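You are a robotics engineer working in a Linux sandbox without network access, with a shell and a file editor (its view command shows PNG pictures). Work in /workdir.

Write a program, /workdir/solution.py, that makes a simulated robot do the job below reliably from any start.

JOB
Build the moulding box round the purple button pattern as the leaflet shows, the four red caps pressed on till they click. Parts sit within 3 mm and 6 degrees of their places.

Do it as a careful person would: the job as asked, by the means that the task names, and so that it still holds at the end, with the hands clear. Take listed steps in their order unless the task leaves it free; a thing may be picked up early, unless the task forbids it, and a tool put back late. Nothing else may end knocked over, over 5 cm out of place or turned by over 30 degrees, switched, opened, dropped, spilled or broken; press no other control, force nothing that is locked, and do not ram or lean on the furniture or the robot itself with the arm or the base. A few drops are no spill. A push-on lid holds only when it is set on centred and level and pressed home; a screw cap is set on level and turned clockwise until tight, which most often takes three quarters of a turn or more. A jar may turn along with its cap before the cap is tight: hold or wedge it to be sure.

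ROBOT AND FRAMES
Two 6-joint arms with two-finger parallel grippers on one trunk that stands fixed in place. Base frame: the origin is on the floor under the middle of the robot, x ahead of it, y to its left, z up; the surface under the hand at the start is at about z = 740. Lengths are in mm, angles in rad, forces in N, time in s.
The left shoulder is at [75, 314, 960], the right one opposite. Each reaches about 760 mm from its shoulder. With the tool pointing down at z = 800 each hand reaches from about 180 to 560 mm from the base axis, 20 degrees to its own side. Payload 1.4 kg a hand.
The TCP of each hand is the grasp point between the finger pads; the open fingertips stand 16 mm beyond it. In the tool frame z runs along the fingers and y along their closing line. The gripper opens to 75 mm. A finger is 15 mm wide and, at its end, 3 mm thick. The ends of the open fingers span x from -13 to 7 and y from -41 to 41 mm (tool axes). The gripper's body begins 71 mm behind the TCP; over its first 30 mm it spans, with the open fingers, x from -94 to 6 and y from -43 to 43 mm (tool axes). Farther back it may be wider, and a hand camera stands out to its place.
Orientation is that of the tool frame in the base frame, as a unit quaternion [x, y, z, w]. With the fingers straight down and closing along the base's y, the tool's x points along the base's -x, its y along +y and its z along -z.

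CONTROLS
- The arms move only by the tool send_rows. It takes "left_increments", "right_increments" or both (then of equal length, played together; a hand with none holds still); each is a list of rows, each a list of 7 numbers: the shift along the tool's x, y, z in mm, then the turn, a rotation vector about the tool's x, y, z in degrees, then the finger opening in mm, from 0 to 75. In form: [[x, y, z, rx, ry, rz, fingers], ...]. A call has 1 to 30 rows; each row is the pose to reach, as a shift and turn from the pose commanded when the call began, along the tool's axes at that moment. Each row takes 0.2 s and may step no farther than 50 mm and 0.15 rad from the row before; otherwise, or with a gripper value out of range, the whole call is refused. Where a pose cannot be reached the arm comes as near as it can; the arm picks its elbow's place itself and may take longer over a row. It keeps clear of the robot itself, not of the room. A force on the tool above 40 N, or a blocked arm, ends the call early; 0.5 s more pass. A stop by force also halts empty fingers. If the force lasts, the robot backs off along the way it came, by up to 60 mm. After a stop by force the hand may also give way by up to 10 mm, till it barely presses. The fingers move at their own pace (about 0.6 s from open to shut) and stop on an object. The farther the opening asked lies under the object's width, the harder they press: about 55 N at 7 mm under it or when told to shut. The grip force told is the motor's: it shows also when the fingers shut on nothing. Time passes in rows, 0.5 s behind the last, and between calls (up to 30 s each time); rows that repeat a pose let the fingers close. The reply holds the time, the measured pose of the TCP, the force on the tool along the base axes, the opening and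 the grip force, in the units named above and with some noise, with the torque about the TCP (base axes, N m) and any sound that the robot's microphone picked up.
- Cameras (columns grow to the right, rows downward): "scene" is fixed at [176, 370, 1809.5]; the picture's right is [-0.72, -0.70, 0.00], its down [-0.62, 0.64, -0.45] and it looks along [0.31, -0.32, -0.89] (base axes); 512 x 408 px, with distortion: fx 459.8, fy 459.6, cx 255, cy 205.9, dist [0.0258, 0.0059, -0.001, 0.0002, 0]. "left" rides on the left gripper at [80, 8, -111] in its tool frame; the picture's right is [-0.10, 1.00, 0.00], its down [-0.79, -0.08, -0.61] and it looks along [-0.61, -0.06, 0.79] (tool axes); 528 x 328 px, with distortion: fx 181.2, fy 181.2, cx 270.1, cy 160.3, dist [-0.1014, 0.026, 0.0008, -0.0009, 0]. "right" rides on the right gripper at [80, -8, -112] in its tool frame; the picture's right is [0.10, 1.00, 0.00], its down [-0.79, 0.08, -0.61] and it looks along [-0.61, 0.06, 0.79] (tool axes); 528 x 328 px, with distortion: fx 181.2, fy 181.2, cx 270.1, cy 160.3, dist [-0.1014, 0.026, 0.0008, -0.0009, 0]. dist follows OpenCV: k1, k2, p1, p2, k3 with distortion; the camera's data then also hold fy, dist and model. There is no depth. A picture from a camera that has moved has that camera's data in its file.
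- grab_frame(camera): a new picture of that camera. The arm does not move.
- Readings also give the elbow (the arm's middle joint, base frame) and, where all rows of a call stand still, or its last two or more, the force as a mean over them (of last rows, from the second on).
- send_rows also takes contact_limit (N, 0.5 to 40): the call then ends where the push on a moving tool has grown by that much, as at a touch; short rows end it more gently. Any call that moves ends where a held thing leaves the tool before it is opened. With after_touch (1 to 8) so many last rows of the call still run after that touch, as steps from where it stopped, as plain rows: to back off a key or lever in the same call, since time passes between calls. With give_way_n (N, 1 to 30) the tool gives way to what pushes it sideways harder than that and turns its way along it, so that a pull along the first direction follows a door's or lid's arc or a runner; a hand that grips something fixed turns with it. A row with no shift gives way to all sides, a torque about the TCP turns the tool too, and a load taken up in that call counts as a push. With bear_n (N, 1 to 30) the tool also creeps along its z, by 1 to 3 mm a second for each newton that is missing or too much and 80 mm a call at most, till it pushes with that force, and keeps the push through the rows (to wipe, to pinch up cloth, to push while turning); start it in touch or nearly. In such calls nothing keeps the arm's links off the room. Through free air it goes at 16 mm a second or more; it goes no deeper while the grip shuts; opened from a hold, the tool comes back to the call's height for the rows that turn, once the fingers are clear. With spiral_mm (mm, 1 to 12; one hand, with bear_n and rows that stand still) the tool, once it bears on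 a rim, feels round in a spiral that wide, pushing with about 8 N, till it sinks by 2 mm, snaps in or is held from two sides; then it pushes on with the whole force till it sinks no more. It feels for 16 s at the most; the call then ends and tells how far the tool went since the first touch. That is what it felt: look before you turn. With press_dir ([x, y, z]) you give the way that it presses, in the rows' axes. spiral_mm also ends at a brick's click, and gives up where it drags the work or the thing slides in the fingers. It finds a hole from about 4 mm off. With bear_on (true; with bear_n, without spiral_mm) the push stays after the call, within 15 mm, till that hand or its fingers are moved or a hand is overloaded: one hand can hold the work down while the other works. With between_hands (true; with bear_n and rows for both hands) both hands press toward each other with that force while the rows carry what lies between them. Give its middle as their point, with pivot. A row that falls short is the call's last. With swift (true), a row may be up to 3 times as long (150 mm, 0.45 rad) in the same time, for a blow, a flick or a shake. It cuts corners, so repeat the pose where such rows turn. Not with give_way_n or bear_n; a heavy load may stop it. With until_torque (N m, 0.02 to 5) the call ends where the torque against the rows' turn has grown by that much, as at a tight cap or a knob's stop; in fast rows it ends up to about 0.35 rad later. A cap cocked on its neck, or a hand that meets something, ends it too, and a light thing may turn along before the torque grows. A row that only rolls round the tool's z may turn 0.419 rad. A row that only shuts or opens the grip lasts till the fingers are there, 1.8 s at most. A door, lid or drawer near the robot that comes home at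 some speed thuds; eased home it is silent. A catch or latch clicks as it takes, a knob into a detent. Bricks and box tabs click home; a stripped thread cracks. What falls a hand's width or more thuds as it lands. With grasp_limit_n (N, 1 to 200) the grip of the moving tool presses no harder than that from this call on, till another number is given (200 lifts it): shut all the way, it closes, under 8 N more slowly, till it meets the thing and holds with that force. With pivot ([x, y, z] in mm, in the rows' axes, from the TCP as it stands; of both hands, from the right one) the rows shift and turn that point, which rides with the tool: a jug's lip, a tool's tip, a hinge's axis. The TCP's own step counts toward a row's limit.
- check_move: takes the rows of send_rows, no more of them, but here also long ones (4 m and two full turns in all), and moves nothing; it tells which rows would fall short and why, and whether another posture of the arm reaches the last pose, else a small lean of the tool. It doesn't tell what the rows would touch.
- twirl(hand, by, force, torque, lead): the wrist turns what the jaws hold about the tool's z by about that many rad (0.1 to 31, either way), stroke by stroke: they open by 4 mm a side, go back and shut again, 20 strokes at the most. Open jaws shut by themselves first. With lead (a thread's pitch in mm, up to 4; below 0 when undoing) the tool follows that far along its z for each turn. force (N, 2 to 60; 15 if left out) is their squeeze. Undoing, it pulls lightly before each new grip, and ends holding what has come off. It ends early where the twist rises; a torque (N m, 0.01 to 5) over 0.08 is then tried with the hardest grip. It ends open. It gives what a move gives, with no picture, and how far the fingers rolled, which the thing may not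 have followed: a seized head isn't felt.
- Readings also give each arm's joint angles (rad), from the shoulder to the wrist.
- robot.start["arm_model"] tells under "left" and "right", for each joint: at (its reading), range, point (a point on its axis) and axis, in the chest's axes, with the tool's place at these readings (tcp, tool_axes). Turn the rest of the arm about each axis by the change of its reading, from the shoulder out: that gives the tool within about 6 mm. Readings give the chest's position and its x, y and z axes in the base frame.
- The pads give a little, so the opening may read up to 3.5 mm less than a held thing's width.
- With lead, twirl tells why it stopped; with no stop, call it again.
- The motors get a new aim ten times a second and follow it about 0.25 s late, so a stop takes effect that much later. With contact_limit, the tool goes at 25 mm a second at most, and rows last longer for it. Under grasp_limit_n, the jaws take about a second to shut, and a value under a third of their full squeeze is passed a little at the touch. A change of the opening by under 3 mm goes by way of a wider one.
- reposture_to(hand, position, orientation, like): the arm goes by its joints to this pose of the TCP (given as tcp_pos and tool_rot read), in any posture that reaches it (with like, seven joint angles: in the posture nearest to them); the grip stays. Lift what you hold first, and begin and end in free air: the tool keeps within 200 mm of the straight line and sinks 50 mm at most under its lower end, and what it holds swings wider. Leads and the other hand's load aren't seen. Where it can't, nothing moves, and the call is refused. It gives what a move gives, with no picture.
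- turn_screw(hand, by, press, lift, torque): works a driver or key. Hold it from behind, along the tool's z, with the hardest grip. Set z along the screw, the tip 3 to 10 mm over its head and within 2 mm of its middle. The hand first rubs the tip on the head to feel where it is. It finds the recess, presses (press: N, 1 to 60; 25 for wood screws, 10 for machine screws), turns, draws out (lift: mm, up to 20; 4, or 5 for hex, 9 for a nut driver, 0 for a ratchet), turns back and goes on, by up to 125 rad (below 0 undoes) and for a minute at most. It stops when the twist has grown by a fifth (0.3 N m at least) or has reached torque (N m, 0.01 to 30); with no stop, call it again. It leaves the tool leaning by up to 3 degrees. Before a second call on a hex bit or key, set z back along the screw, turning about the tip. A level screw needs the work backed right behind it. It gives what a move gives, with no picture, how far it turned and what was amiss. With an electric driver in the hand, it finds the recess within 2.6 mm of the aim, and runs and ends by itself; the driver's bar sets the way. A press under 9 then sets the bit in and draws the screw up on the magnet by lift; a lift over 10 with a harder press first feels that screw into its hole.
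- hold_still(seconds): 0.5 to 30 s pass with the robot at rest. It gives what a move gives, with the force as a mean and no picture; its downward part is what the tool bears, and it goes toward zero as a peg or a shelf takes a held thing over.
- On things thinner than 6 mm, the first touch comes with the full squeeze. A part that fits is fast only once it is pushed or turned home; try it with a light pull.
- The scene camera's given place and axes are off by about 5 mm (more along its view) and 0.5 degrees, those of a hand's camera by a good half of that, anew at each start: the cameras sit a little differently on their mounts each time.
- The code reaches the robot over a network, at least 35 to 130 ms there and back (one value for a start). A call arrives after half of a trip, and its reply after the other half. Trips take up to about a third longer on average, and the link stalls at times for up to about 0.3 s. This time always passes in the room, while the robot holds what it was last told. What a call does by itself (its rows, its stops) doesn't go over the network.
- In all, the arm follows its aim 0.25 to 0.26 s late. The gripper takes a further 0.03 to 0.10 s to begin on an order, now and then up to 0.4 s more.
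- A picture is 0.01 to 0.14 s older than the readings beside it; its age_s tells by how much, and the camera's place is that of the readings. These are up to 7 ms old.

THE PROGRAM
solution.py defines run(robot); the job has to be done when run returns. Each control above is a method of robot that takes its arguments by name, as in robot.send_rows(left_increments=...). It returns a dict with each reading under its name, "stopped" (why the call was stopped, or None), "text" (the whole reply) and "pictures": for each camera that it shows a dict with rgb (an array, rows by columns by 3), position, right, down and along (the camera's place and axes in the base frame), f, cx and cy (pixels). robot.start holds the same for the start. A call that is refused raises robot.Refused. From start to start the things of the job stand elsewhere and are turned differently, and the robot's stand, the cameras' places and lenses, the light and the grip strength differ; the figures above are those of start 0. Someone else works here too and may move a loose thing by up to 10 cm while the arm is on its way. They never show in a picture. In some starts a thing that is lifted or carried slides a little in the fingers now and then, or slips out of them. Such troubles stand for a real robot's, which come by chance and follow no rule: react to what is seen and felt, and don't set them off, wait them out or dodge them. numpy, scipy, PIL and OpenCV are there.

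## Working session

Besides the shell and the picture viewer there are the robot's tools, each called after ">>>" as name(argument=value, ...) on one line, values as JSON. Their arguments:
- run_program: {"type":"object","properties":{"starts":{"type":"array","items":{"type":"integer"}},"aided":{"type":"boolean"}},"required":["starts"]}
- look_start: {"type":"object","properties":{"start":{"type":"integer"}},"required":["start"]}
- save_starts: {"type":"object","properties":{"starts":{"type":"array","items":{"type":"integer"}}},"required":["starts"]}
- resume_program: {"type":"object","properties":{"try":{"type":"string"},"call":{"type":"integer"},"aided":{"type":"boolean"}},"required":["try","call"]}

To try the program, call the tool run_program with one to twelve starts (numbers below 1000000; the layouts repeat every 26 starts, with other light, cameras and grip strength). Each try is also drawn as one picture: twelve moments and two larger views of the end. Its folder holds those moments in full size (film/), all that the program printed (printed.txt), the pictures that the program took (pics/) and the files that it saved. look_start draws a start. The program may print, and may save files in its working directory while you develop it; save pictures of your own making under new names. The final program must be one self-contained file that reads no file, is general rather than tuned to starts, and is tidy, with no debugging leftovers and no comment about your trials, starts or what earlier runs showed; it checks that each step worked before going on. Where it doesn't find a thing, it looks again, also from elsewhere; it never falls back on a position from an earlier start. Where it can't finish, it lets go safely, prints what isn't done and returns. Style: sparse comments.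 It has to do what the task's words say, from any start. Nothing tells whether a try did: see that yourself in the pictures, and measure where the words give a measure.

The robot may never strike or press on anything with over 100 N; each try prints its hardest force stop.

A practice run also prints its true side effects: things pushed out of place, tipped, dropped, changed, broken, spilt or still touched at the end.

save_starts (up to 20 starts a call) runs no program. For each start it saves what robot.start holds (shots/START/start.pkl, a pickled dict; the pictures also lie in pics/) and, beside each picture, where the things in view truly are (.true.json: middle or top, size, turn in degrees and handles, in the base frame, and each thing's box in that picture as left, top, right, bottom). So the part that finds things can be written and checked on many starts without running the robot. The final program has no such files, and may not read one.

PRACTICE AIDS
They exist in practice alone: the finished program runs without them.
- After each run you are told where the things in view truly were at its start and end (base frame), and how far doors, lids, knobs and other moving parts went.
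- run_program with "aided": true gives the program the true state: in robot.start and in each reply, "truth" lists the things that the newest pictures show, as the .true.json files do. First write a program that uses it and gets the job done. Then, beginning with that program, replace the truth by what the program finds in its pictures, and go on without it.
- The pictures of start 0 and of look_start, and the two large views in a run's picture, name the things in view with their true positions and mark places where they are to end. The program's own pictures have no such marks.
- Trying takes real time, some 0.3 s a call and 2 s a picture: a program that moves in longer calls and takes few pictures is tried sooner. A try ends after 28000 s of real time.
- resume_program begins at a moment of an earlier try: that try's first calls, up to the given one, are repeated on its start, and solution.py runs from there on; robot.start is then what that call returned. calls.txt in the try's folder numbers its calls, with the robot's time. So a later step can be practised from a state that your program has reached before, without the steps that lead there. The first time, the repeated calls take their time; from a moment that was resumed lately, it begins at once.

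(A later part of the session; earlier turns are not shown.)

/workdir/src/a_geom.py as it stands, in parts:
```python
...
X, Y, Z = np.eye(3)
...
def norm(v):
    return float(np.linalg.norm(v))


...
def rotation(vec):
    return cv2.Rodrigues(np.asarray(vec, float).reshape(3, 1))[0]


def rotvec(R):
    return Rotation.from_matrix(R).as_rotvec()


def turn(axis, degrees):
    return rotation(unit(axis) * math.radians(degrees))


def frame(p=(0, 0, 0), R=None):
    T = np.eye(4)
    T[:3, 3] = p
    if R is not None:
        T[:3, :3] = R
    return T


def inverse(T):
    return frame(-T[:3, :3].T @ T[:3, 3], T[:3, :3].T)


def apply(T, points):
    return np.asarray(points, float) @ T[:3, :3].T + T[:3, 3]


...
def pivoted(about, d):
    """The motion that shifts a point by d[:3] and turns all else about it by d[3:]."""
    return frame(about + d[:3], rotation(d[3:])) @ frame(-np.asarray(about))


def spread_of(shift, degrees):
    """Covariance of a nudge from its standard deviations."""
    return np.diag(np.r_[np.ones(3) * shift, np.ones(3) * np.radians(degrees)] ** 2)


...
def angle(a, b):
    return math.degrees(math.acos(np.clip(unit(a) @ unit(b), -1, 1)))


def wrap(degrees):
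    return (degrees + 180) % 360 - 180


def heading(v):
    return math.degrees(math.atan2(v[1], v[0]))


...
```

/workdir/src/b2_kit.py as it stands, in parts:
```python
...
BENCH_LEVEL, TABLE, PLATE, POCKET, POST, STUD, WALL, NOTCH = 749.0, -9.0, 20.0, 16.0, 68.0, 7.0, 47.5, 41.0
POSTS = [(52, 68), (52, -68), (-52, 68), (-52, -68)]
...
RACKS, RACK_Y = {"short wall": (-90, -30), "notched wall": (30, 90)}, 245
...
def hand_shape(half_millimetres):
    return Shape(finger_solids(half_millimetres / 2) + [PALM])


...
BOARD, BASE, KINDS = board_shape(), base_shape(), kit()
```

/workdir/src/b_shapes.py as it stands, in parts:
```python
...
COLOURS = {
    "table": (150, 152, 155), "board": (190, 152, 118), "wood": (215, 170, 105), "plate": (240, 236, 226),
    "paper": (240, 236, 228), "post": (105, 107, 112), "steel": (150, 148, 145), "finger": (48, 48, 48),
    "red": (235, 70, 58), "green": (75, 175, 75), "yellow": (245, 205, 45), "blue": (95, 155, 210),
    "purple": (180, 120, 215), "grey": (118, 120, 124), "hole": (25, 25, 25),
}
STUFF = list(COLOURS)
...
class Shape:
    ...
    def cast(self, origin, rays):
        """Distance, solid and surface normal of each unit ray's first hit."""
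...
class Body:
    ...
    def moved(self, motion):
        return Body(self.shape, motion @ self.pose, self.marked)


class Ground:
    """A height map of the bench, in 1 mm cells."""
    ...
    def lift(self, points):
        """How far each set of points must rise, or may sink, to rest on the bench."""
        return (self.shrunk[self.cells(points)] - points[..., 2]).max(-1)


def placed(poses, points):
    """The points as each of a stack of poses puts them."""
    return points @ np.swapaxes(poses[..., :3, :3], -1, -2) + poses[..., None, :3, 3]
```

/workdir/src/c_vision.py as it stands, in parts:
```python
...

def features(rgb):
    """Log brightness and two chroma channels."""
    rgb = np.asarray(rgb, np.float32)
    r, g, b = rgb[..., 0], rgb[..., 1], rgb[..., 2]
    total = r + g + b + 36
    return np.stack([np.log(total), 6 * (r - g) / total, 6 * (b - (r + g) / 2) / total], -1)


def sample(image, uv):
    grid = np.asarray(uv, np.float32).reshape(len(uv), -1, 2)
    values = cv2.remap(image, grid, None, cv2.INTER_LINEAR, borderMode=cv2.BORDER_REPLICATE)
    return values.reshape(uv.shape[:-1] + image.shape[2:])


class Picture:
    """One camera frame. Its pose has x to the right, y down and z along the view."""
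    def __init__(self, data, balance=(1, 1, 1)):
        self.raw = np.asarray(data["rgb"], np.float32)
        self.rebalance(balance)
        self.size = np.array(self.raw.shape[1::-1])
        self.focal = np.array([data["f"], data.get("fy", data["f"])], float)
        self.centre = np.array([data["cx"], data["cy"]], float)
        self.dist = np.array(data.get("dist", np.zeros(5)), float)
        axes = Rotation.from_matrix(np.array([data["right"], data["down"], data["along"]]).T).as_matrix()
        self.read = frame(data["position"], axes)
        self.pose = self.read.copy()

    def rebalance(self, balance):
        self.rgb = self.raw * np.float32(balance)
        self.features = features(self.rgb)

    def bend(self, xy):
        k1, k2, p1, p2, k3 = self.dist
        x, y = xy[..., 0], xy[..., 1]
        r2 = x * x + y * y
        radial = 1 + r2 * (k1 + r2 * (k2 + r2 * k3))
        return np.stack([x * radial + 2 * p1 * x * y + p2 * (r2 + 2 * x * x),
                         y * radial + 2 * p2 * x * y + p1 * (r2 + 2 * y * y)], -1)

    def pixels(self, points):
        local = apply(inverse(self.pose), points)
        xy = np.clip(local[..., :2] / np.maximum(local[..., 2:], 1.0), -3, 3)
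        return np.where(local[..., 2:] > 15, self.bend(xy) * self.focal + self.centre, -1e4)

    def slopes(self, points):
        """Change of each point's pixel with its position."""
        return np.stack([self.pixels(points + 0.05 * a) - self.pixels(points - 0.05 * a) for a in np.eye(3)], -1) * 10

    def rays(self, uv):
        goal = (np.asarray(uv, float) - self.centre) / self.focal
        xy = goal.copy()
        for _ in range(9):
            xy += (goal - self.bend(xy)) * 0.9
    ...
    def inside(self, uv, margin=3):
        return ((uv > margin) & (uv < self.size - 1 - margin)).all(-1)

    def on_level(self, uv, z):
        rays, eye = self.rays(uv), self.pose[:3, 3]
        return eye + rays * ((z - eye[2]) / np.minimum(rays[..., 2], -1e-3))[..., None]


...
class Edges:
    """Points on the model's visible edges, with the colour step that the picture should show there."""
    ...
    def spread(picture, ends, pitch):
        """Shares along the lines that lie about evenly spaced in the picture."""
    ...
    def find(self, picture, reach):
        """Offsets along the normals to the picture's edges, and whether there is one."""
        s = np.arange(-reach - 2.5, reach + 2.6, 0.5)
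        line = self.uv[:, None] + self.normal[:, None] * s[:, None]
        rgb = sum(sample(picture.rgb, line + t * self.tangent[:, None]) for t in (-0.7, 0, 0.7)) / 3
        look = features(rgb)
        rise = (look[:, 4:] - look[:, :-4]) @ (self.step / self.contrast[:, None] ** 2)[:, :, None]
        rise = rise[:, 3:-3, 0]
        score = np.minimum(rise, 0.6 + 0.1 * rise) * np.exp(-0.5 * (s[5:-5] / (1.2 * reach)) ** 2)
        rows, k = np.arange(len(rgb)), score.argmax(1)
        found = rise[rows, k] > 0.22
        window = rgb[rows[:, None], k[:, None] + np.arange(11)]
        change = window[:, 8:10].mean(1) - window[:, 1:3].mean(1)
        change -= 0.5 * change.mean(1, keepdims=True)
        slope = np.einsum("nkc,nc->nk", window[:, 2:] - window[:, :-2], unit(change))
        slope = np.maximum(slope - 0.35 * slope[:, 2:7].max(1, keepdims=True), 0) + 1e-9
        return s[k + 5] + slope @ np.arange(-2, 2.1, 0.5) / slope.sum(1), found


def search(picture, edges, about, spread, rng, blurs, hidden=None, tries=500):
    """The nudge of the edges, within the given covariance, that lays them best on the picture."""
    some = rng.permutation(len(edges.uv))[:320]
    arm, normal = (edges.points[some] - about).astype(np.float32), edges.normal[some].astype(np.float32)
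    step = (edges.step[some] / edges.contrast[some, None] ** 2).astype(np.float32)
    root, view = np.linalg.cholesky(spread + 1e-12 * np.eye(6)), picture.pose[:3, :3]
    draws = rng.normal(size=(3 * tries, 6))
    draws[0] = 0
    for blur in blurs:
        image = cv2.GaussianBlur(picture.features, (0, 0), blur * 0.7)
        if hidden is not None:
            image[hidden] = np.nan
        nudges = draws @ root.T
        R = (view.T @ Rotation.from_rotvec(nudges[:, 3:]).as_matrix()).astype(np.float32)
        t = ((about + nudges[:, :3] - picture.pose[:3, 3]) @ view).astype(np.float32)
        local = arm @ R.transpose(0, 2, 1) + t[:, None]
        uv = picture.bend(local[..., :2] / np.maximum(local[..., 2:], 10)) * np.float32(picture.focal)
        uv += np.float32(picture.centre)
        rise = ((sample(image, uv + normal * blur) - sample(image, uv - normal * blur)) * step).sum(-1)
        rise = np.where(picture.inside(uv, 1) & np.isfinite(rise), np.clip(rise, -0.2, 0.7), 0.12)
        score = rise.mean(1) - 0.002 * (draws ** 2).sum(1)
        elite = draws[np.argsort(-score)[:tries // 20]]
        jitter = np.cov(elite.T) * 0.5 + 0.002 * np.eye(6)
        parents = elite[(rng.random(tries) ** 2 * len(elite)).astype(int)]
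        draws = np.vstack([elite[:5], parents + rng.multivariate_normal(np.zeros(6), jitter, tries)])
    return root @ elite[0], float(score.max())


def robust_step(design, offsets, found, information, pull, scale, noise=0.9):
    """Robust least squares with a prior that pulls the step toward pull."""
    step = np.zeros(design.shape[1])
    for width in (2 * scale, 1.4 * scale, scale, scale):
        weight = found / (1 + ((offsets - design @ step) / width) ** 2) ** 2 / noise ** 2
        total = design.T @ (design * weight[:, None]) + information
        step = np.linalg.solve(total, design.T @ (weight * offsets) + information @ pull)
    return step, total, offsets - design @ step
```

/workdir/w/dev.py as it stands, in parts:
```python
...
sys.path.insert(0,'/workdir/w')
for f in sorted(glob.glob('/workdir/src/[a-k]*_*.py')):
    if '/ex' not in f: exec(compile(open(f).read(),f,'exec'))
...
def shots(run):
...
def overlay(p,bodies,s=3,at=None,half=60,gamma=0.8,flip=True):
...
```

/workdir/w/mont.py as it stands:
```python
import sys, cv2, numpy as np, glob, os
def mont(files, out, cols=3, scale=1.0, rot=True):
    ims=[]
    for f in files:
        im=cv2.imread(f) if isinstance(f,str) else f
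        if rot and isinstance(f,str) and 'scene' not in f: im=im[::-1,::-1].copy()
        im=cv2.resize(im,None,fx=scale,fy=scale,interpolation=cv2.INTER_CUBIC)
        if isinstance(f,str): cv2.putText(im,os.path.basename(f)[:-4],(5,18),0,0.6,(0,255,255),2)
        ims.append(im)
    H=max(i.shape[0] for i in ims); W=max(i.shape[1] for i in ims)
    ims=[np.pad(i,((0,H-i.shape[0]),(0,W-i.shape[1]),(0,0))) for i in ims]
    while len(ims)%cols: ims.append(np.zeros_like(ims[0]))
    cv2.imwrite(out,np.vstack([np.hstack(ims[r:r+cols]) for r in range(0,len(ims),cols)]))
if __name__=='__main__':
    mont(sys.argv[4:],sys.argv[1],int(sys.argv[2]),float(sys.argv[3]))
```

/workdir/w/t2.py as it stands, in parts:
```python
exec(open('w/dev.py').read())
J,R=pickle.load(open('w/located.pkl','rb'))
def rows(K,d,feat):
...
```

```bash
cd /workdir/src && mv a_geom.py 1_geom.py && mv b_shapes.py 2_shapes.py && mv b2_kit.py 3_kit.py && mv c_vision.py 4_vision.py && rm -f explore_lib.py && cd .. && sed -i "s#src/\[a-k\]\*_\*.py#src/[1-9]*_*.py#" w/dev.py && python3 - <<'E'
s=open('src/4_vision.py').read()
s=s.replace('''def features(rgb):''','''HUES = {"red": (0, 15, 0.5), "green": (122, 40, 0.25), "yellow": (54, 14, 0.5), "blue": (208, 20, 0.33),
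        "purple": (277, 28, 0.18)}
WIDE, NARROW = (12, 10, 8, 6, 5), (5, 4, 3, 2.5, 2)
RNG = np.random.default_rng(0)


def features(rgb):''')
s=s.replace('''    def rebalance(self, balance):
        self.rgb = self.raw * np.float32(balance)
        self.features = features(self.rgb)
''','''    def rebalance(self, balance):
        self.rgb = self.raw * np.float32(balance)
        self.features = features(self.rgb)
        self.hsv = cv2.cvtColor(cv2.GaussianBlur(self.rgb, (0, 0), 0.6), cv2.COLOR_RGB2HSV)

    def coloured(self, colour):
        """1 where the picture has that colour, else 0."""
        hue, saturation, value = np.moveaxis(self.hsv, -1, 0)
        if colour == "grey":
            red, _, blue = np.moveaxis(cv2.GaussianBlur(self.rgb, (0, 0), 0.8), -1, 0)
            return np.float32((red - blue < 0.09 * (red + blue)) & (saturation < 0.25))
        middle, span, least = HUES[colour]
        return np.float32((np.abs(wrap(hue - middle)) < span) & (saturation > least) & (value > 22))

    def grid(self, step):
        u, v = (np.arange(0, n, step) + (step - 1) / 2 for n in self.size)
        return np.stack(np.meshgrid(u, v), -1)

    def stuff(self, bodies, step=4):
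        """What the model shows at each pixel; -1 for nothing."""
        uv = self.grid(step)
        _, body, stuff, _ = cast(self.pose[:3, 3], self.rays(uv.reshape(-1, 2)), bodies)
        coarse = np.where(body < 0, -1, stuff).reshape(uv.shape[:2])
        return coarse.repeat(step, 0).repeat(step, 1)[:self.size[1], :self.size[0]]
''')
s=s.replace("        self.pose = self.read.copy()\n","        self.pose, self.robot = self.read.copy(), []\n")
s=s.replace('''        return s[k + 5] + slope @ np.arange(-2, 2.1, 0.5) / slope.sum(1), found
''','''        bloom = 0.2 * np.tanh(2 * (look[rows, k + 8, 0] - look[rows, k + 2, 0]))
        return s[k + 5] + slope @ np.arange(-2, 2.1, 0.5) / slope.sum(1) + bloom, found
''')
s=s.replace("def search(picture, edges, about, spread, rng, blurs, hidden=None, tries=500):","def search(picture, edges, about, spread, blurs, hidden, tries=400):")
s=s.replace("rng.","RNG.").replace('''        if hidden is not None:
            image[hidden] = np.nan
''','''        image[hidden] = np.nan
''').replace("    return root @ elite[0], float(score.max())","    return root @ elite[0]")
s=s.replace("def robust_step(design, offsets, found, information, pull, scale, noise=0.9):","def robust_step(design, offsets, found, information, pull, scale, noise=0.8):")
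s+='''

class Fit:
    """The motion that lays bodies' edges on pictures. Each view is (picture, moving bodies, still bodies)."""

    def __init__(self, views, about, spread, reaches=(3, 2), searches=()):
        self.about, self.nudge, self.spread = about, np.zeros(6), spread
        self.quality, self.count = 0.0, 0
        for k, blurs in enumerate(searches):
            picture = views[-1][0]
            edges = self.edges(*views[-1], 4)
            if len(edges.uv) >= 12:
                hidden = cv2.dilate(np.uint8(picture.stuff(picture.robot) >= 0), np.ones((7, 7))) > 0
                self.advance(search(picture, edges, about + self.nudge[:3], spread / 8 ** k, blurs, hidden))
        for reach in reaches:
            rows = [self.rows(view, reach) for view in views]
            design, offsets, found = (np.concatenate(column) for column in zip(*rows))
            if len(offsets) < 8:
                return
            step, total, rest = robust_step(design, offsets, found, np.linalg.inv(spread), -self.nudge, 0.4 * reach)
            self.advance(step)
            self.spread, self.count = np.linalg.inv(total), len(offsets)
            self.quality = float(np.mean(found & (np.abs(rest) < 1)))

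    @property
    def motion(self):
        return pivoted(self.about, self.nudge)

    def advance(self, step):
        self.nudge = np.r_[self.nudge[:3] + step[:3], rotvec(rotation(step[3:]) @ rotation(self.nudge[3:]))]

    def edges(self, picture, moving, still, spacing):
        return Edges(picture, [body.moved(self.motion) for body in moving] + still, spacing)

    def rows(self, view, reach):
        edges = self.edges(*view, 3 if len(view[1]) > 1 else 2)
        if not len(edges.uv):
            return np.zeros((0, 6)), np.zeros(0), np.zeros(0, bool)
        design = np.einsum("ni,nij->nj", edges.normal, edges.motion(self.about + self.nudge[:3]))
        return design, *edges.find(view[0], reach)


class Patch:
    """The piece of a picture round a place, as evidence for or against a part's silhouette there."""

    CELLS = 72

    def __init__(self, picture, kind, place, others):
        self.picture, self.kind = picture, kind
        eye, middle = picture.pose[:3, 3], picture.pixels(place)
        half = min(np.linalg.norm(picture.slopes(place), 2) * (1.3 * kind.radius + 14), 260)
        self.corner, self.step = middle - half, 2 * half / self.CELLS
        uv = self.corner + self.step * np.stack(np.meshgrid(*[np.arange(self.CELLS)] * 2), -1)
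        rays = picture.rays(uv.reshape(-1, 2))
        depth, body, stuff, _ = cast(eye, rays, others + picture.robot)
        height = eye[2] + rays[:, 2] * np.minimum(depth, 1e4)
        hidden = (depth < norm(place - eye)) & (height > max(place[2] - kind.middle[2] + 2, 2))
        stuff = np.where(body < 0, -1, stuff).reshape(uv.shape[:2])
        vote = 2 * sample(picture.coloured(kind.colour), uv) - 1
        alike = [kind.colour, "paper"] + (["post", "steel", "plate", "finger", "table"] if kind.colour == "grey" else [])
        doubtful = cv2.dilate(np.uint8(np.isin(stuff, [STUFF.index(s) for s in alike])), np.ones((3, 3))) > 0
        vote[doubtful] = np.minimum(vote[doubtful], 0)
        table = stuff == STUFF.index("table")
        if kind.colour == "grey" and table.any():
            light = sample(picture.features, uv)[..., 0]
            vote[table] += np.clip((np.median(light[table]) - light[table] - 0.08) * 4, -0.3, 0.3)
        vote[(hidden.reshape(vote.shape) & (vote < 0)) | ~picture.inside(uv, 0)] = 0
        self.vote = np.float32(vote)

    def silhouettes(self, poses):
        outlines = [np.int32(16 * np.clip((self.picture.pixels(placed(poses, s.corners)) - self.corner) / self.step,
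                                          -500, 500)) for s in self.kind.shape.solids if s.marked]
        for hulls in zip(*outlines):
            canvas = np.zeros(self.vote.shape, np.uint8)
            for hull in hulls:
                cv2.fillConvexPoly(canvas, cv2.convexHull(hull), 1, cv2.LINE_8, 4)
            yield canvas

    def scores(self, poses):
        return np.array([np.vdot(self.vote, canvas) for canvas in self.silhouettes(poses)])

    def tally(self, pose):
        """Shares of the silhouette that speak for the part and against it."""
        votes = self.vote[next(self.silhouettes(pose[None])) > 0]
        return np.array([np.maximum(votes, 0).sum(), np.maximum(-votes, 0).sum()]) / max(len(votes), 1)
'''
open('src/4_vision.py','w').write(s)
E
cat > src/5_bench.py <<'E'


# ---------------------------------------------------------------- the bench

class Part:
    def __init__(self, kind, pose=None):
        self.kind, self.pose, self.seat, self.views = kind, pose, None, []

    @property
    def middle(self):
        return apply(self.pose, self.kind.middle)

    def body(self, marked=False):
        return Body(self.kind.shape, self.pose, marked)


def varied(kind, pose, nudges):
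    """The pose nudged about the part's middle in several ways."""
    motions = np.tile(np.eye(4), (len(nudges), 1, 1))
    middle = apply(pose, kind.middle)
    motions[:, :3, :3] = Rotation.from_rotvec(nudges[:, 3:]).as_matrix()
    motions[:, :3, 3] = middle + nudges[:, :3] - motions[:, :3, :3] @ middle
    return motions @ pose


def dropped(kind, poses, ground):
    poses = poses.copy()
    poses[..., 2, 3] += ground.lift(placed(poses, kind.points))
    return poses


def settled(kind, pose, ground):
    """The pose in which the part comes to rest if it may tip but not slide."""
    a = np.arange(16) * math.pi / 8
    tips = np.vstack([np.zeros(6), np.c_[np.zeros((16, 3)), np.cos(a), np.sin(a), 0 * a]])
    for degrees in (5, 2, 0.7):
        for _ in range(9):
            options = dropped(kind, varied(kind, pose, tips * math.radians(degrees)), ground)
            best = np.argmin(options[:, 2, :3] @ kind.middle + options[:, 2, 3] + 0.01 * tips.any(1))
            pose = options[best]
            if best == 0:
                break
    return pose


def find_base(picture):
    """A rough frame of the base in the robot's, from the colours of the plate, the racked walls and the board."""
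    light, _, cool = np.moveaxis(picture.features, -1, 0)
    blue, board = picture.coloured("blue"), np.float32((np.abs(picture.hsv[..., 0] - 28) < 12) & (cool < -0.4))
    white = np.clip((light - cv2.GaussianBlur(light, (0, 0), 25)) * 4, -1, 1)
    around = [(x, y, 0) for x in range(-180, 120, 30) for y in range(-350, 351, 50) if abs(x) > 100 or abs(y) > 110]
    clues = [(blue, 3.0, [(x, RACK_Y + y, 38) for x in sum(RACKS.values(), ()) for y in range(-40, 41, 16)]),
             (white, 1.0, [(x, y, PLATE) for x in range(-75, 76, 25) for y in range(-90, 91, 30)]),
             (-white, 0.7, [(x, y, 55) for x, y in POSTS]), (board, 1.0, around)]
    places = np.array(list(itertools.product(range(360, 760, 10), range(-300, 301, 10), [BENCH_LEVEL])))
    images = [cv2.GaussianBlur(image, (0, 0), 2) for image, _, _ in clues]
    options = []
    for degrees in range(-24, 25, 6):
        score = np.full(len(places), -abs(degrees) / 200)
        for image, (_, weight, points) in zip(images, clues):
            uv = picture.pixels(places[:, None] + np.array(points) @ turn(Z, degrees).T)
            score += weight * (sample(image, uv) * picture.inside(uv)).mean(1)
        options.append((score.max(), degrees, score.argmax()))
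    _, degrees, best = max(options)
    return frame(places[best], turn(Z, degrees))


class Bench:
    """What is known of the things on the bench."""

    def __init__(self):
        counts = {"pattern": 1, "cone": 2, "cap": 4, "bridge": 1, "pin": 1}
        self.parts = [Part(KINDS[name]) for name, count in counts.items() for _ in range(count)]
        self.parts += [Part(KINDS[name], frame((x, RACK_Y, 0), turn(Z, 90))) for name in RACKS for x in RACKS[name]]
        self.fixture = Ground([Body(BOARD), Body(BASE)])

    def standing(self, *skip):
        return [part for part in self.parts if part.pose is not None and part not in skip]

    def bodies(self, *skip):
        return [Body(BOARD), Body(BASE)] + [part.body() for part in self.standing(*skip)]

    def ground(self, *skip):
        return Ground([part.body() for part in self.standing(*skip)], self.fixture)

    def register(self, picture, spread, base_only=False):
        """Fit the picture's camera to the board and the base."""
        bodies = self.bodies()
        bodies[0].marked, bodies[1].marked = not base_only, True
        doubt = 180 * math.sqrt(spread[3:, 3:].trace() + spread[:3, :3].trace() / max(picture.pose[2, 3], 150) ** 2)
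        doubt *= picture.focal[0] / 180
        searches = (WIDE, NARROW) if doubt > 6 else (NARROW,) if doubt > 2.5 else ()
        return Fit([(picture, bodies, picture.robot)], picture.pose[:3, 3], spread, (4, 3, 2)[not searches:], searches)

    def white_balance(self, picture):
        """Gains that give the board its known colour, or None if too little of it shows."""
        uv = picture.grid(16).reshape(-1, 2)
        _, body, stuff, _ = cast(picture.pose[:3, 3], picture.rays(uv), self.bodies() + picture.robot)
        seen = sample(picture.raw, uv)[(body >= 0) & (stuff == STUFF.index("board"))]
        seen = seen[(seen.max(1) < 250) & (seen.min(1) > 25)]
        if len(seen) < 25:
            return None
        gains = np.array(COLOURS["board"]) / np.median(seen / seen.sum(1, keepdims=True), axis=0)
        return gains / gains.mean()

    def patches(self, part, place, pictures):
        others = self.bodies(part)
        return [Patch(p, part.kind, place, others) for p in pictures if p.inside(p.pixels(place), -10)]

    def shows(self, picture, part):
        """Shares of the part's silhouette in which the picture has its colour, and has not."""
        return sum((patch.tally(part.pose) for patch in self.patches(part, part.middle, [picture])), np.zeros(2))

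    def blobs(self, picture, kind):
        """Pixels in the middle of spots of a part's colour that nothing known accounts for."""
        bodies = self.bodies() + picture.robot
        mask = np.uint8(picture.coloured(kind.colour))
        if kind.colour == "grey":
            stuff, light = picture.stuff(bodies), picture.features[..., 0]
            dark = np.uint8(light < cv2.medianBlur(np.uint8(light * 36), 51) / 36 - 0.12)
            board, table = (cv2.erode(np.uint8(stuff == STUFF.index(s)), np.ones((7, 7))) for s in ("board", "table"))
            mask = cv2.morphologyEx(mask & (board | table & dark), cv2.MORPH_OPEN, np.ones((3, 3)))
        _, labels, stats, _ = cv2.connectedComponentsWithStats(mask)
        for label in 1 + np.argsort(-stats[1:, 4])[:40]:
            uv = RNG.permutation(np.argwhere(labels == label))[:50, ::-1].astype(float)
            eye, rays = picture.pose[:3, 3], picture.rays(uv)
            depth, body, stuff, _ = cast(eye, rays, bodies)
            new = (body >= 0) & ~np.isin(stuff, [STUFF.index(s) for s in (kind.colour, "paper", "finger")])
            if new.mean() > 0.3:
                behind = np.median(eye + rays[new] * depth[new, None], axis=0)
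                area = stats[label, 4] * new.mean() / np.linalg.norm(picture.slopes(behind), 2) ** 2
                if area > 0.2 * kind.radius ** 2 and behind[0] < 300 and abs(behind[1]) < 600:
                    yield uv[new].mean(0), min(max(behind[2], 0), PLATE)

    def guess(self, part, picture, uv, level, pictures):
        """The resting pose near a spot that best matches the silhouettes in all pictures."""
        kind, ground = part.kind, self.ground(part)
        options = []
        for rest in kind.rests:
            height = -((kind.points - kind.middle) @ rest[2]).min()
            place = picture.on_level(uv, level + height)
            patches = self.patches(part, place, pictures)
            spins = [0] if kind.round and abs(rest[2, 2]) > 0.9 else range(0, 360 if kind.round else 180, 15)
            poses = np.array([frame(place, turn(Z, a) @ rest) @ frame(-kind.middle) for a in spins])
            for rounds in range(7):
                poses = dropped(kind, poses, ground)
                poses = poses[np.argsort(-sum(patch.scores(poses) for patch in patches))[:3]]
                if rounds in (2, 4):
                    poses = np.array([settled(kind, pose, ground) for pose in poses])
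                sigma = np.array([1, 1, 0, 0, 0, 0.7 / kind.radius]) * kind.radius / 3 * 0.6 ** rounds
                poses = np.vstack([varied(kind, pose, np.vstack([np.zeros(6), RNG.normal(size=(14, 6)) * sigma]))
                                   for pose in poses])
            pose = settled(kind, poses[0], ground)
            tallies = np.array([patch.tally(pose) for patch in patches])
            score = sum(patch.scores(pose[None])[0] for patch in patches) * (1.08 if rest[2, 2] > 0.9 else 1)
            if tallies[:, 0].max() > 0.2 and tallies[:, 0].sum() > 2.5 * tallies[:, 1].sum():
                options.append((score, len(options), pose))
        return max(options)[2] if options else None

    def discover(self, pictures):
        """Look in these pictures for the parts whose places aren't known."""
        for picture, kind in itertools.product(pictures, KINDS.values()):
            missing = [part for part in self.parts if part.kind is kind and part.pose is None]
            for uv, level in self.blobs(picture, kind) if missing else ():
                pose = self.guess(missing[0], picture, uv, level, pictures)
                if pose is not None:
                    part = missing.pop(0)
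                    part.pose, part.views = pose, []
                    if not missing:
                        break

    def measure(self, part, pictures, spread, searches=()):
        """Fit the part's edges; its pose is taken over if they agree."""
        views = [(p, [part.body(True)], self.bodies(part) + p.robot) for p in pictures]
        fit = Fit(views, part.middle, spread, (4, 3, 2), searches)
        if fit.quality > 0.5:
            part.pose = fit.motion @ part.pose
        return fit
E
cat > w/t5.py <<'E'
exec(open('w/dev.py').read())
L=pickle.load(open('w/layouts.pkl','rb')); ims=[]
for i in map(int,sys.argv[1:]):
    d=pickle.load(open(f'shots/{i}/start.pkl','rb')); t=time.time()
    b=np.array(min([t['centre'] for t in L[i] if 'notched' in t['name']]))-[30,245,24]
    p=Picture(d['pictures']['scene']); F=find_base(p); t1=time.time()-t
    B=Bench(); p.pose=inverse(F)@p.read
    S=spread_of(6,0.5); lever=np.vstack([np.cross(Z,p.pose[:3,3])[:,None],Z[:,None]])*0.05; S=S+lever@lever.T+spread_of((8,8,0),0)
    fit=B.register(p,S); p.pose=inverse(fit.motion)@p.pose; g=B.white_balance(p); p.rebalance(g); t2=time.time()-t
    B.discover([p]); out=[]
    for part in B.parts[:9]:
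        if part.pose is None: out.append(part.kind.name+'?'); continue
        c=apply(part.pose,(part.kind.shape.corners.min(0)+part.kind.shape.corners.max(0))/2)
        tr=min([t for t in L[i] if part.kind.name in t['name']],key=lambda t:norm(t['centre']-b-c))
        e=norm(tr['centre']-b-c); tl=angle(part.pose[:3,2],Z)
        if e>4 or abs(tl-tr['tilt'])>8: out.append(f"{part.kind.name} e{e:.0f} t{tl:.0f}/{tr['tilt']}")
    print(i,F[:2,3]-b[:2],round(heading(F[:3,0])),'q%.2f'%fit.quality,(p.read@inverse(p.pose))[:3,3]-b,g,'%.1f %.1f %.1f'%(t1,t2,time.time()-t),out)
    ims.append(overlay(p,[Body(x.shape,x.pose,True) for x in B.bodies()],s=1))
mont(ims,f'w/a{sys.argv[1]}.png',4,1)
E
python3 w/t5.py $(seq 0 12) & python3 w/t5.py $(seq 13 25); wait
```

```text
13 [-25. -20.] 0 q0.53 [ -5.64  -7.12 -13.29] [1.19 1.   0.81] 1.4 2.3 3.5 ['pattern?', 'cone e442 t90/0', 'cone?', 'cap?', 'bridge?', 'pin?']
14 [-5. 10.] 0 q0.81 [  8.07  -2.22 -17.28] [1.08 1.   0.93] 1.1 2.0 4.2 ['pattern e21 t90/0', 'cone?', 'cone?', 'cap e2 t28/39', 'bridge e640 t111/3', 'pin?']
15 [15. 10.] 0 q0.82 [13.8   4.82  3.74] [1.06 0.98 0.96] 1.3 2.3 4.2 ['cone?', 'cone?', 'cap e2 t180/0', 'cap e2 t142/34', 'cap?', 'bridge?', 'pin?']
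16 [ -5. -10.] 0 q0.85 [-1.99 -3.21 -0.12] [1.14 0.99 0.87] 1.3 2.4 4.6 ['pattern e19 t90/0', 'cone?', 'cone?', 'bridge e8 t90/0']
17 [-5.  0.] 0 q0.78 [-2.96 -8.3  -4.04] [1.05 0.98 0.96] 1.3 2.2 3.5 ['pattern e8 t0/0', 'cone?', 'cone?', 'cap?', 'cap?', 'bridge?', 'pin?']
18 [-15.  10.] 0 q0.85 [ -1.43  -2.11 -10.65] [1.11 0.99 0.9 ] 1.4 2.5 4.5 ['pattern e20 t90/0', 'cone?', 'cone?', 'bridge e18 t175/4', 'pin?']
19 [  5. -20.] 0 q0.89 [  6.48 -17.03  11.73] [1.05 1.01 0.93] 1.3 2.3 4.6 ['pattern e4 t0/0', 'cone?', 'cone?', 'bridge?', 'pin e85 t82/0']
20 [  5. -10.] 0 q0.85 [-0.72 -8.2   7.78] [1.08 0.99 0.93] 1.5 2.6 5.1 ['cone?', 'cone?', 'bridge e5 t90/0', 'pin?']
21 [5. 0.] 0 q0.83 [-2.58 -0.76  7.78] [1.11 0.99 0.9 ] 1.3 2.4 4.2 ['pattern e7 t0/0', 'cone?', 'bridge?', 'pin?']
22 [-5.  0.] 0 q0.86 [-2.99  9.57 -0.29] [1.11 1.   0.89] 1.0 1.8 4.0 ['pattern e23 t90/0', 'cone e4 t90/0', 'bridge e6 t90/0', 'pin e10 t180/0']
23 [  5. -10.] 0 q0.86 [  8.86 -17.83  -5.66] [1.14 0.98 0.88] 1.3 2.2 4.6 ['cone e4 t90/0', 'cap e11 t90/0', 'bridge?', 'pin?']
24 [5. 0.] 0 q0.82 [ 8.61 -0.59  2.82] [1.1  0.99 0.91] 1.3 2.6 4.1 ['pattern e21 t90/0', 'cone?', 'bridge e13 t4/4', 'pin?']
25 [ -5. -20.] 0 q0.88 [-1.9  -7.59 -2.29] [1.06 0.98 0.96] 0.9 1.7 3.7 ['pattern?', 'cone?', 'cone?', 'bridge?', 'pin?']
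0 [5. 0.] 0 q0.84 [ 6.7  -7.75  0.2 ] [1.01 1.01 0.98] 1.3 2.4 4.3 ['pattern?', 'cone?', 'cone?', 'cap?', 'bridge e524 t24/0', 'pin e21 t71/0']
1 [-5.  0.] 0 q0.85 [ 2.66  0.64 -6.39] [1.05 0.98 0.97] 1.3 2.3 4.1 ['pattern?', 'cone?', 'cone?', 'cap e8 t90/0', 'bridge e11 t4/5', 'pin?']
2 [5. 0.] 0 q0.69 [ 3.96 -0.05 -9.95] [1.1  0.99 0.91] 1.3 2.3 4.5 ['pattern?', 'cone?', 'cone?', 'bridge e8 t90/3', 'pin e15 t180/0']
3 [-5. 10.] 0 q0.80 [  0.76  10.38 -11.49] [1.12 0.98 0.89] 1.3 2.4 4.7 ['pattern?', 'cone?', 'cone?', 'bridge e648 t49/0', 'pin?']
4 [-15. -10.] 0 q0.64 [-7.28 -1.44 -3.63] [1.06 0.99 0.95] 1.5 2.7 4.7 ['pattern?', 'cone?', 'bridge e13 t90/0', 'pin?']
5 [-5.  0.] 0 q0.84 [0.26 1.71 2.37] [1.12 1.   0.89] 1.2 2.3 3.4 ['pattern?', 'cone?', 'cone?', 'cap?', 'cap?', 'cap?', 'bridge e14 t90/0', 'pin?']
6 [-15.   0.] 0 q0.91 [ -6.95   6.04 -11.03] [1.1  0.99 0.91] 1.3 2.6 5.6 ['pattern?', 'cone?', 'cone?', 'bridge e11 t94/4', 'pin e20 t180/0']
7 [  5. -10.] 0 q0.85 [ 5.98 -2.11  0.74] [1.15 0.99 0.86] 1.3 2.4 4.8 ['cone e4 t0/65', 'bridge e221 t0/5', 'pin?']
8 [  5. -10.] 0 q0.82 [ 5.49 -1.77  1.09] [0.99 0.99 1.02] 1.3 2.1 4.1 ['pattern e18 t90/0', 'cone?', 'cone?', 'bridge e10 t90/3', 'pin?']
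9 [5. 0.] 0 q0.74 [11.53  7.77  0.12] [1.17 0.98 0.85] 1.2 2.3 4.1 ['pattern?', 'cone?', 'cone?', 'cap?', 'bridge e10 t90/3', 'pin?']
10 [-5.  0.] 0 q0.90 [  0.25 -10.05  -4.33] [1.14 1.   0.86] 1.3 2.5 4.4 ['pattern e5 t1/0', 'cone e5 t90/0', 'cone e2 t90/0', 'bridge?', 'pin?']
11 [ 15. -10.] 0 q0.85 [11.21 -5.51  5.25] [1.17 0.99 0.84] 1.0 2.1 4.5 ['pattern e8 t0/0', 'cone e4 t90/0', 'cap e11 t90/0', 'bridge e7 t2/3', 'pin?']
12 [-5. 20.] 0 q0.90 [ 1.27  8.86 -7.73] [1.03 0.99 0.98] 1.2 2.1 4.1 ['pattern e5 t0/0', 'bridge e13 t90/3', 'pin e3 t94/78']
```

```bash
cd /workdir && cat > w/t6.py <<'E'
exec(open('w/dev.py').read())
ims=[]
for i,g in ((0,(1.01,1.01,.98)),(9,(1.17,.98,.85)),(25,(1.06,.98,.96))):
    d=pickle.load(open(f'shots/{i}/start.pkl','rb')); p=Picture(d['pictures']['scene'],g)
    m=np.zeros_like(p.rgb)
    for c in ('grey','red','green','yellow','blue','purple'): m[p.coloured(c)>0]=COLOURS[c]
    ims+=[np.uint8(np.clip(p.rgb,0,255))[:,:,::-1],np.uint8(m)[:,:,::-1]]
mont(ims[0::2]+ims[1::2],'w/a.png',3,1.25)
E
python3 w/t6.py
```

```text
(no output)
```

View /workdir/w/a.png

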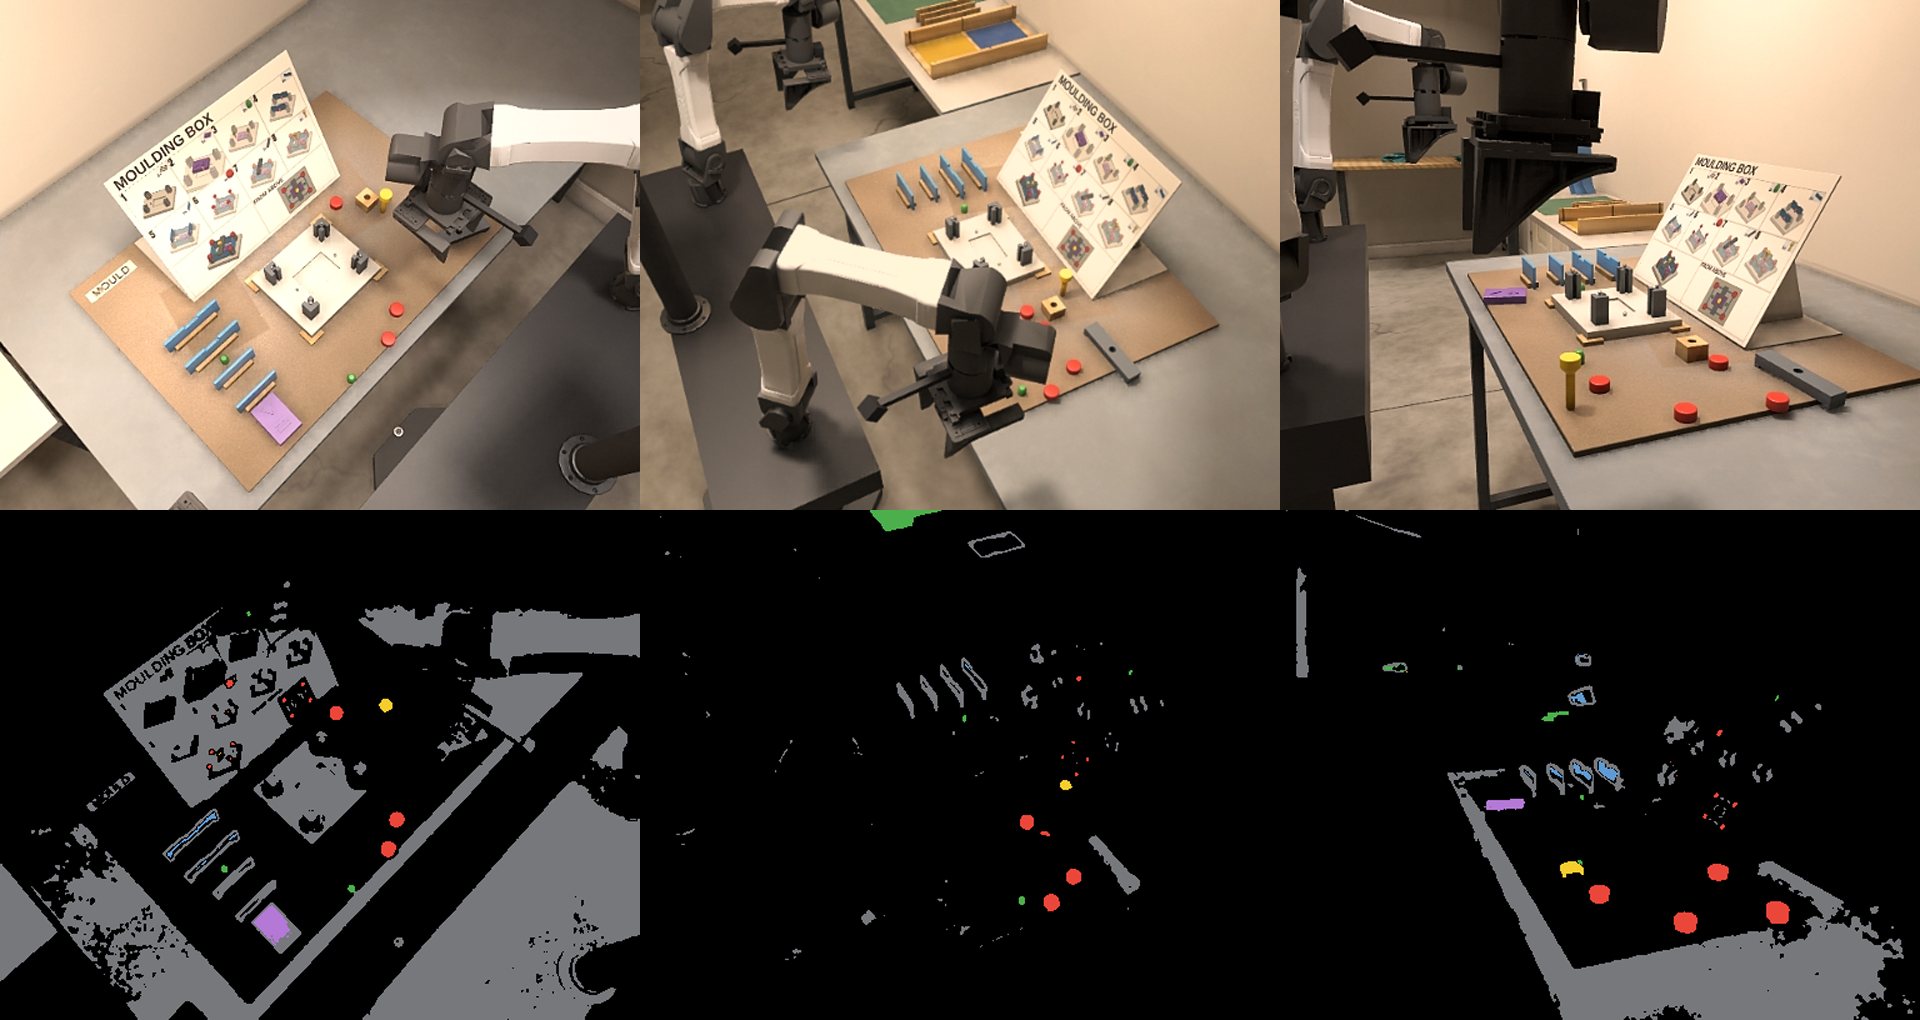

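```bash
cd /workdir && cat >> w/dev.py <<'E'
LAY=pickle.load(open('/workdir/w/layouts.pkl','rb'))
def origin_of(th): return np.array(min([t['centre'] for t in th if 'notched' in t['name']]))-[30,245,24]
def kind_of(name):
    n=name.split()
    return KINDS.get(n[-1]) or (KINDS[n[0]+' wall'] if n[-1]=='wall' else None)
def true_parts(i):
    th=LAY[i%26]; b=origin_of(th); out=[]
    for t in th:
        k=kind_of(t['name'])
        if k is None: continue
        c=np.array(t['centre'])-b; R=turn(Z,t['yaw']+(90 if k.name=='bridge' else 0)); h=k.shape.corners[:,2].max()/2
        if t['tilt']>50: R=turn(Z,40*i)@turn(X,90)
        elif t['tilt']>10: R=turn(X if abs(c[1])>360 else -Y,t['tilt'])
        p=Part(k,frame(c,R)@frame((0,0,-h))); p.tilt=t['tilt']; out.append(p)
    return b,out
E
cat > w/t6.py <<'E'
exec(open('w/dev.py').read()); from plot import plots
stats={s:[] for s in STUFF}
def collect(p,B):
    st=p.stuff(B.bodies()+p.robot,2); m=cv2.erode(np.uint8(st==STUFF.index('board')),np.ones((3,3)))>0
    s=p.raw[m]; s=s[(s.max(1)<250)&(s.min(1)>25)]
    if len(s)<500: return
    g=np.array([170,143,115])/np.median(s/s.sum(1,keepdims=True),axis=0); rgb=p.raw*(g/g.mean())
    for k,n in enumerate(STUFF):
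        v=rgb[cv2.erode(np.uint8(st==k),np.ones((3,3)))>0]
        if len(v): stats[n].append(v[RNG.integers(len(v),size=min(len(v),60))])
for i in range(26):
    d=pickle.load(open(f'shots/{i}/start.pkl','rb')); B=Bench(); b,B.parts=true_parts(i)
    p=Picture(d['pictures']['scene']); p.pose=frame(-b)@p.read
    fit=B.register(p,spread_of(8,0.6)); p.pose=inverse(fit.motion)@p.pose; collect(p,B)
J,R=pickle.load(open('w/located.pkl','rb')); print(J,R[0][0].keys())
for j,r in zip(J,R):
    i=int(j[0].split('start')[1]); B=Bench(); b,B.parts=true_parts(i); S=[p for p in shots(j[0])[4:] if p.cam==j[2]]
    for p,d in list(zip(S,r))[::3]:
        p.pose=d['pose'] if d['pose'][2,3]<600 else frame(-b)@d['pose']; p.robot=[Body(hand_shape(round(2*p.width)),p.pose@inverse(p.mount))]; collect(p,B)
im=np.zeros((900,1200,3),np.uint8)
for n in STUFF:
    if not stats[n]: continue
    v=np.vstack(stats[n]); f=features(v); print(n,len(v),'top',np.median(v[f[:,0]>np.median(f[:,0])],0).round(),'chroma',np.percentile(f[:,1:],[10,50,90],axis=0).T.ravel())
    if n in('paper','steel','hole','finger','post','plate'): continue
    for a in f: cv2.circle(im,(int(450+a[1]*170),int(480-a[2]*170)),1,COLOURS[n][::-1] if n!='table' else (255,255,255),-1)
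cv2.imwrite('w/a.png',im); pickle.dump(stats,open('w/stats.pkl','wb'))
E
python3 w/t6.py
```

```text
[('005_start0', [515, 30, 749], 'left'), ('005_start0', [515, 30, 749], 'right'), ('005_start3', [515, -70, 749], 'left'), ('005_start3', [515, -70, 749], 'right'), ('005_start11', [465, -20, 749], 'left'), ('005_start11', [465, -20, 749], 'right')] dict_keys(['q', 'qc', 'read', 'pose', 'quality', 'kin', 'mount', 'i'])
table 6600 top [166. 161. 153.] chroma [ 0.01  0.06  0.2  -0.34 -0.13 -0.05]
board 6600 top [176. 149. 120.] chroma [ 0.26  0.34  0.38 -0.59 -0.53 -0.4 ]
wood 6600 top [197. 160. 111.] chroma [ 0.38  0.48  0.63 -1.02 -0.84 -0.7 ]
plate 6600 top [235. 223. 203.] chroma [ 0.08  0.11  0.16 -0.3  -0.23 -0.18]
paper 6600 top [243. 230. 209.] chroma [ 0.03  0.13  0.2  -0.33 -0.25 -0.1 ]
post 6600 top [86. 84. 80.] chroma [-0.02  0.04  0.13 -0.23 -0.09  0.  ]
steel 4054 top [143. 135. 124.] chroma [ 0.02  0.09  0.15 -0.26 -0.17 -0.05]
finger 5040 top [123. 111.  98.] chroma [ 0.06  0.16  0.25 -0.39 -0.26 -0.11]
red 6104 top [230.  82.  68.] chroma [ 1.48  2.21  2.53 -1.53 -1.35 -0.93]
green 4390 top [ 84. 142.  73.] chroma [-1.21 -0.99 -0.56 -0.84 -0.73 -0.53]
yellow 4260 top [234. 197.  66.] chroma [ 0.21  0.63  0.79 -2.06 -1.72 -1.07]
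blue 5358 top [ 86. 113. 141.] chroma [-0.71 -0.49 -0.14  0.23  0.66  0.94]
purple 4140 top [164. 126. 186.] chroma [0.35 0.48 0.56 0.27 0.49 0.62]
grey 4044 top [121. 122. 121.] chroma [-0.02  0.02  0.16 -0.25 -0.05  0.02]
hole 438 top [55. 56. 55.] chroma [-0.08 -0.01  0.1  -0.13  0.01  0.1 ]
```

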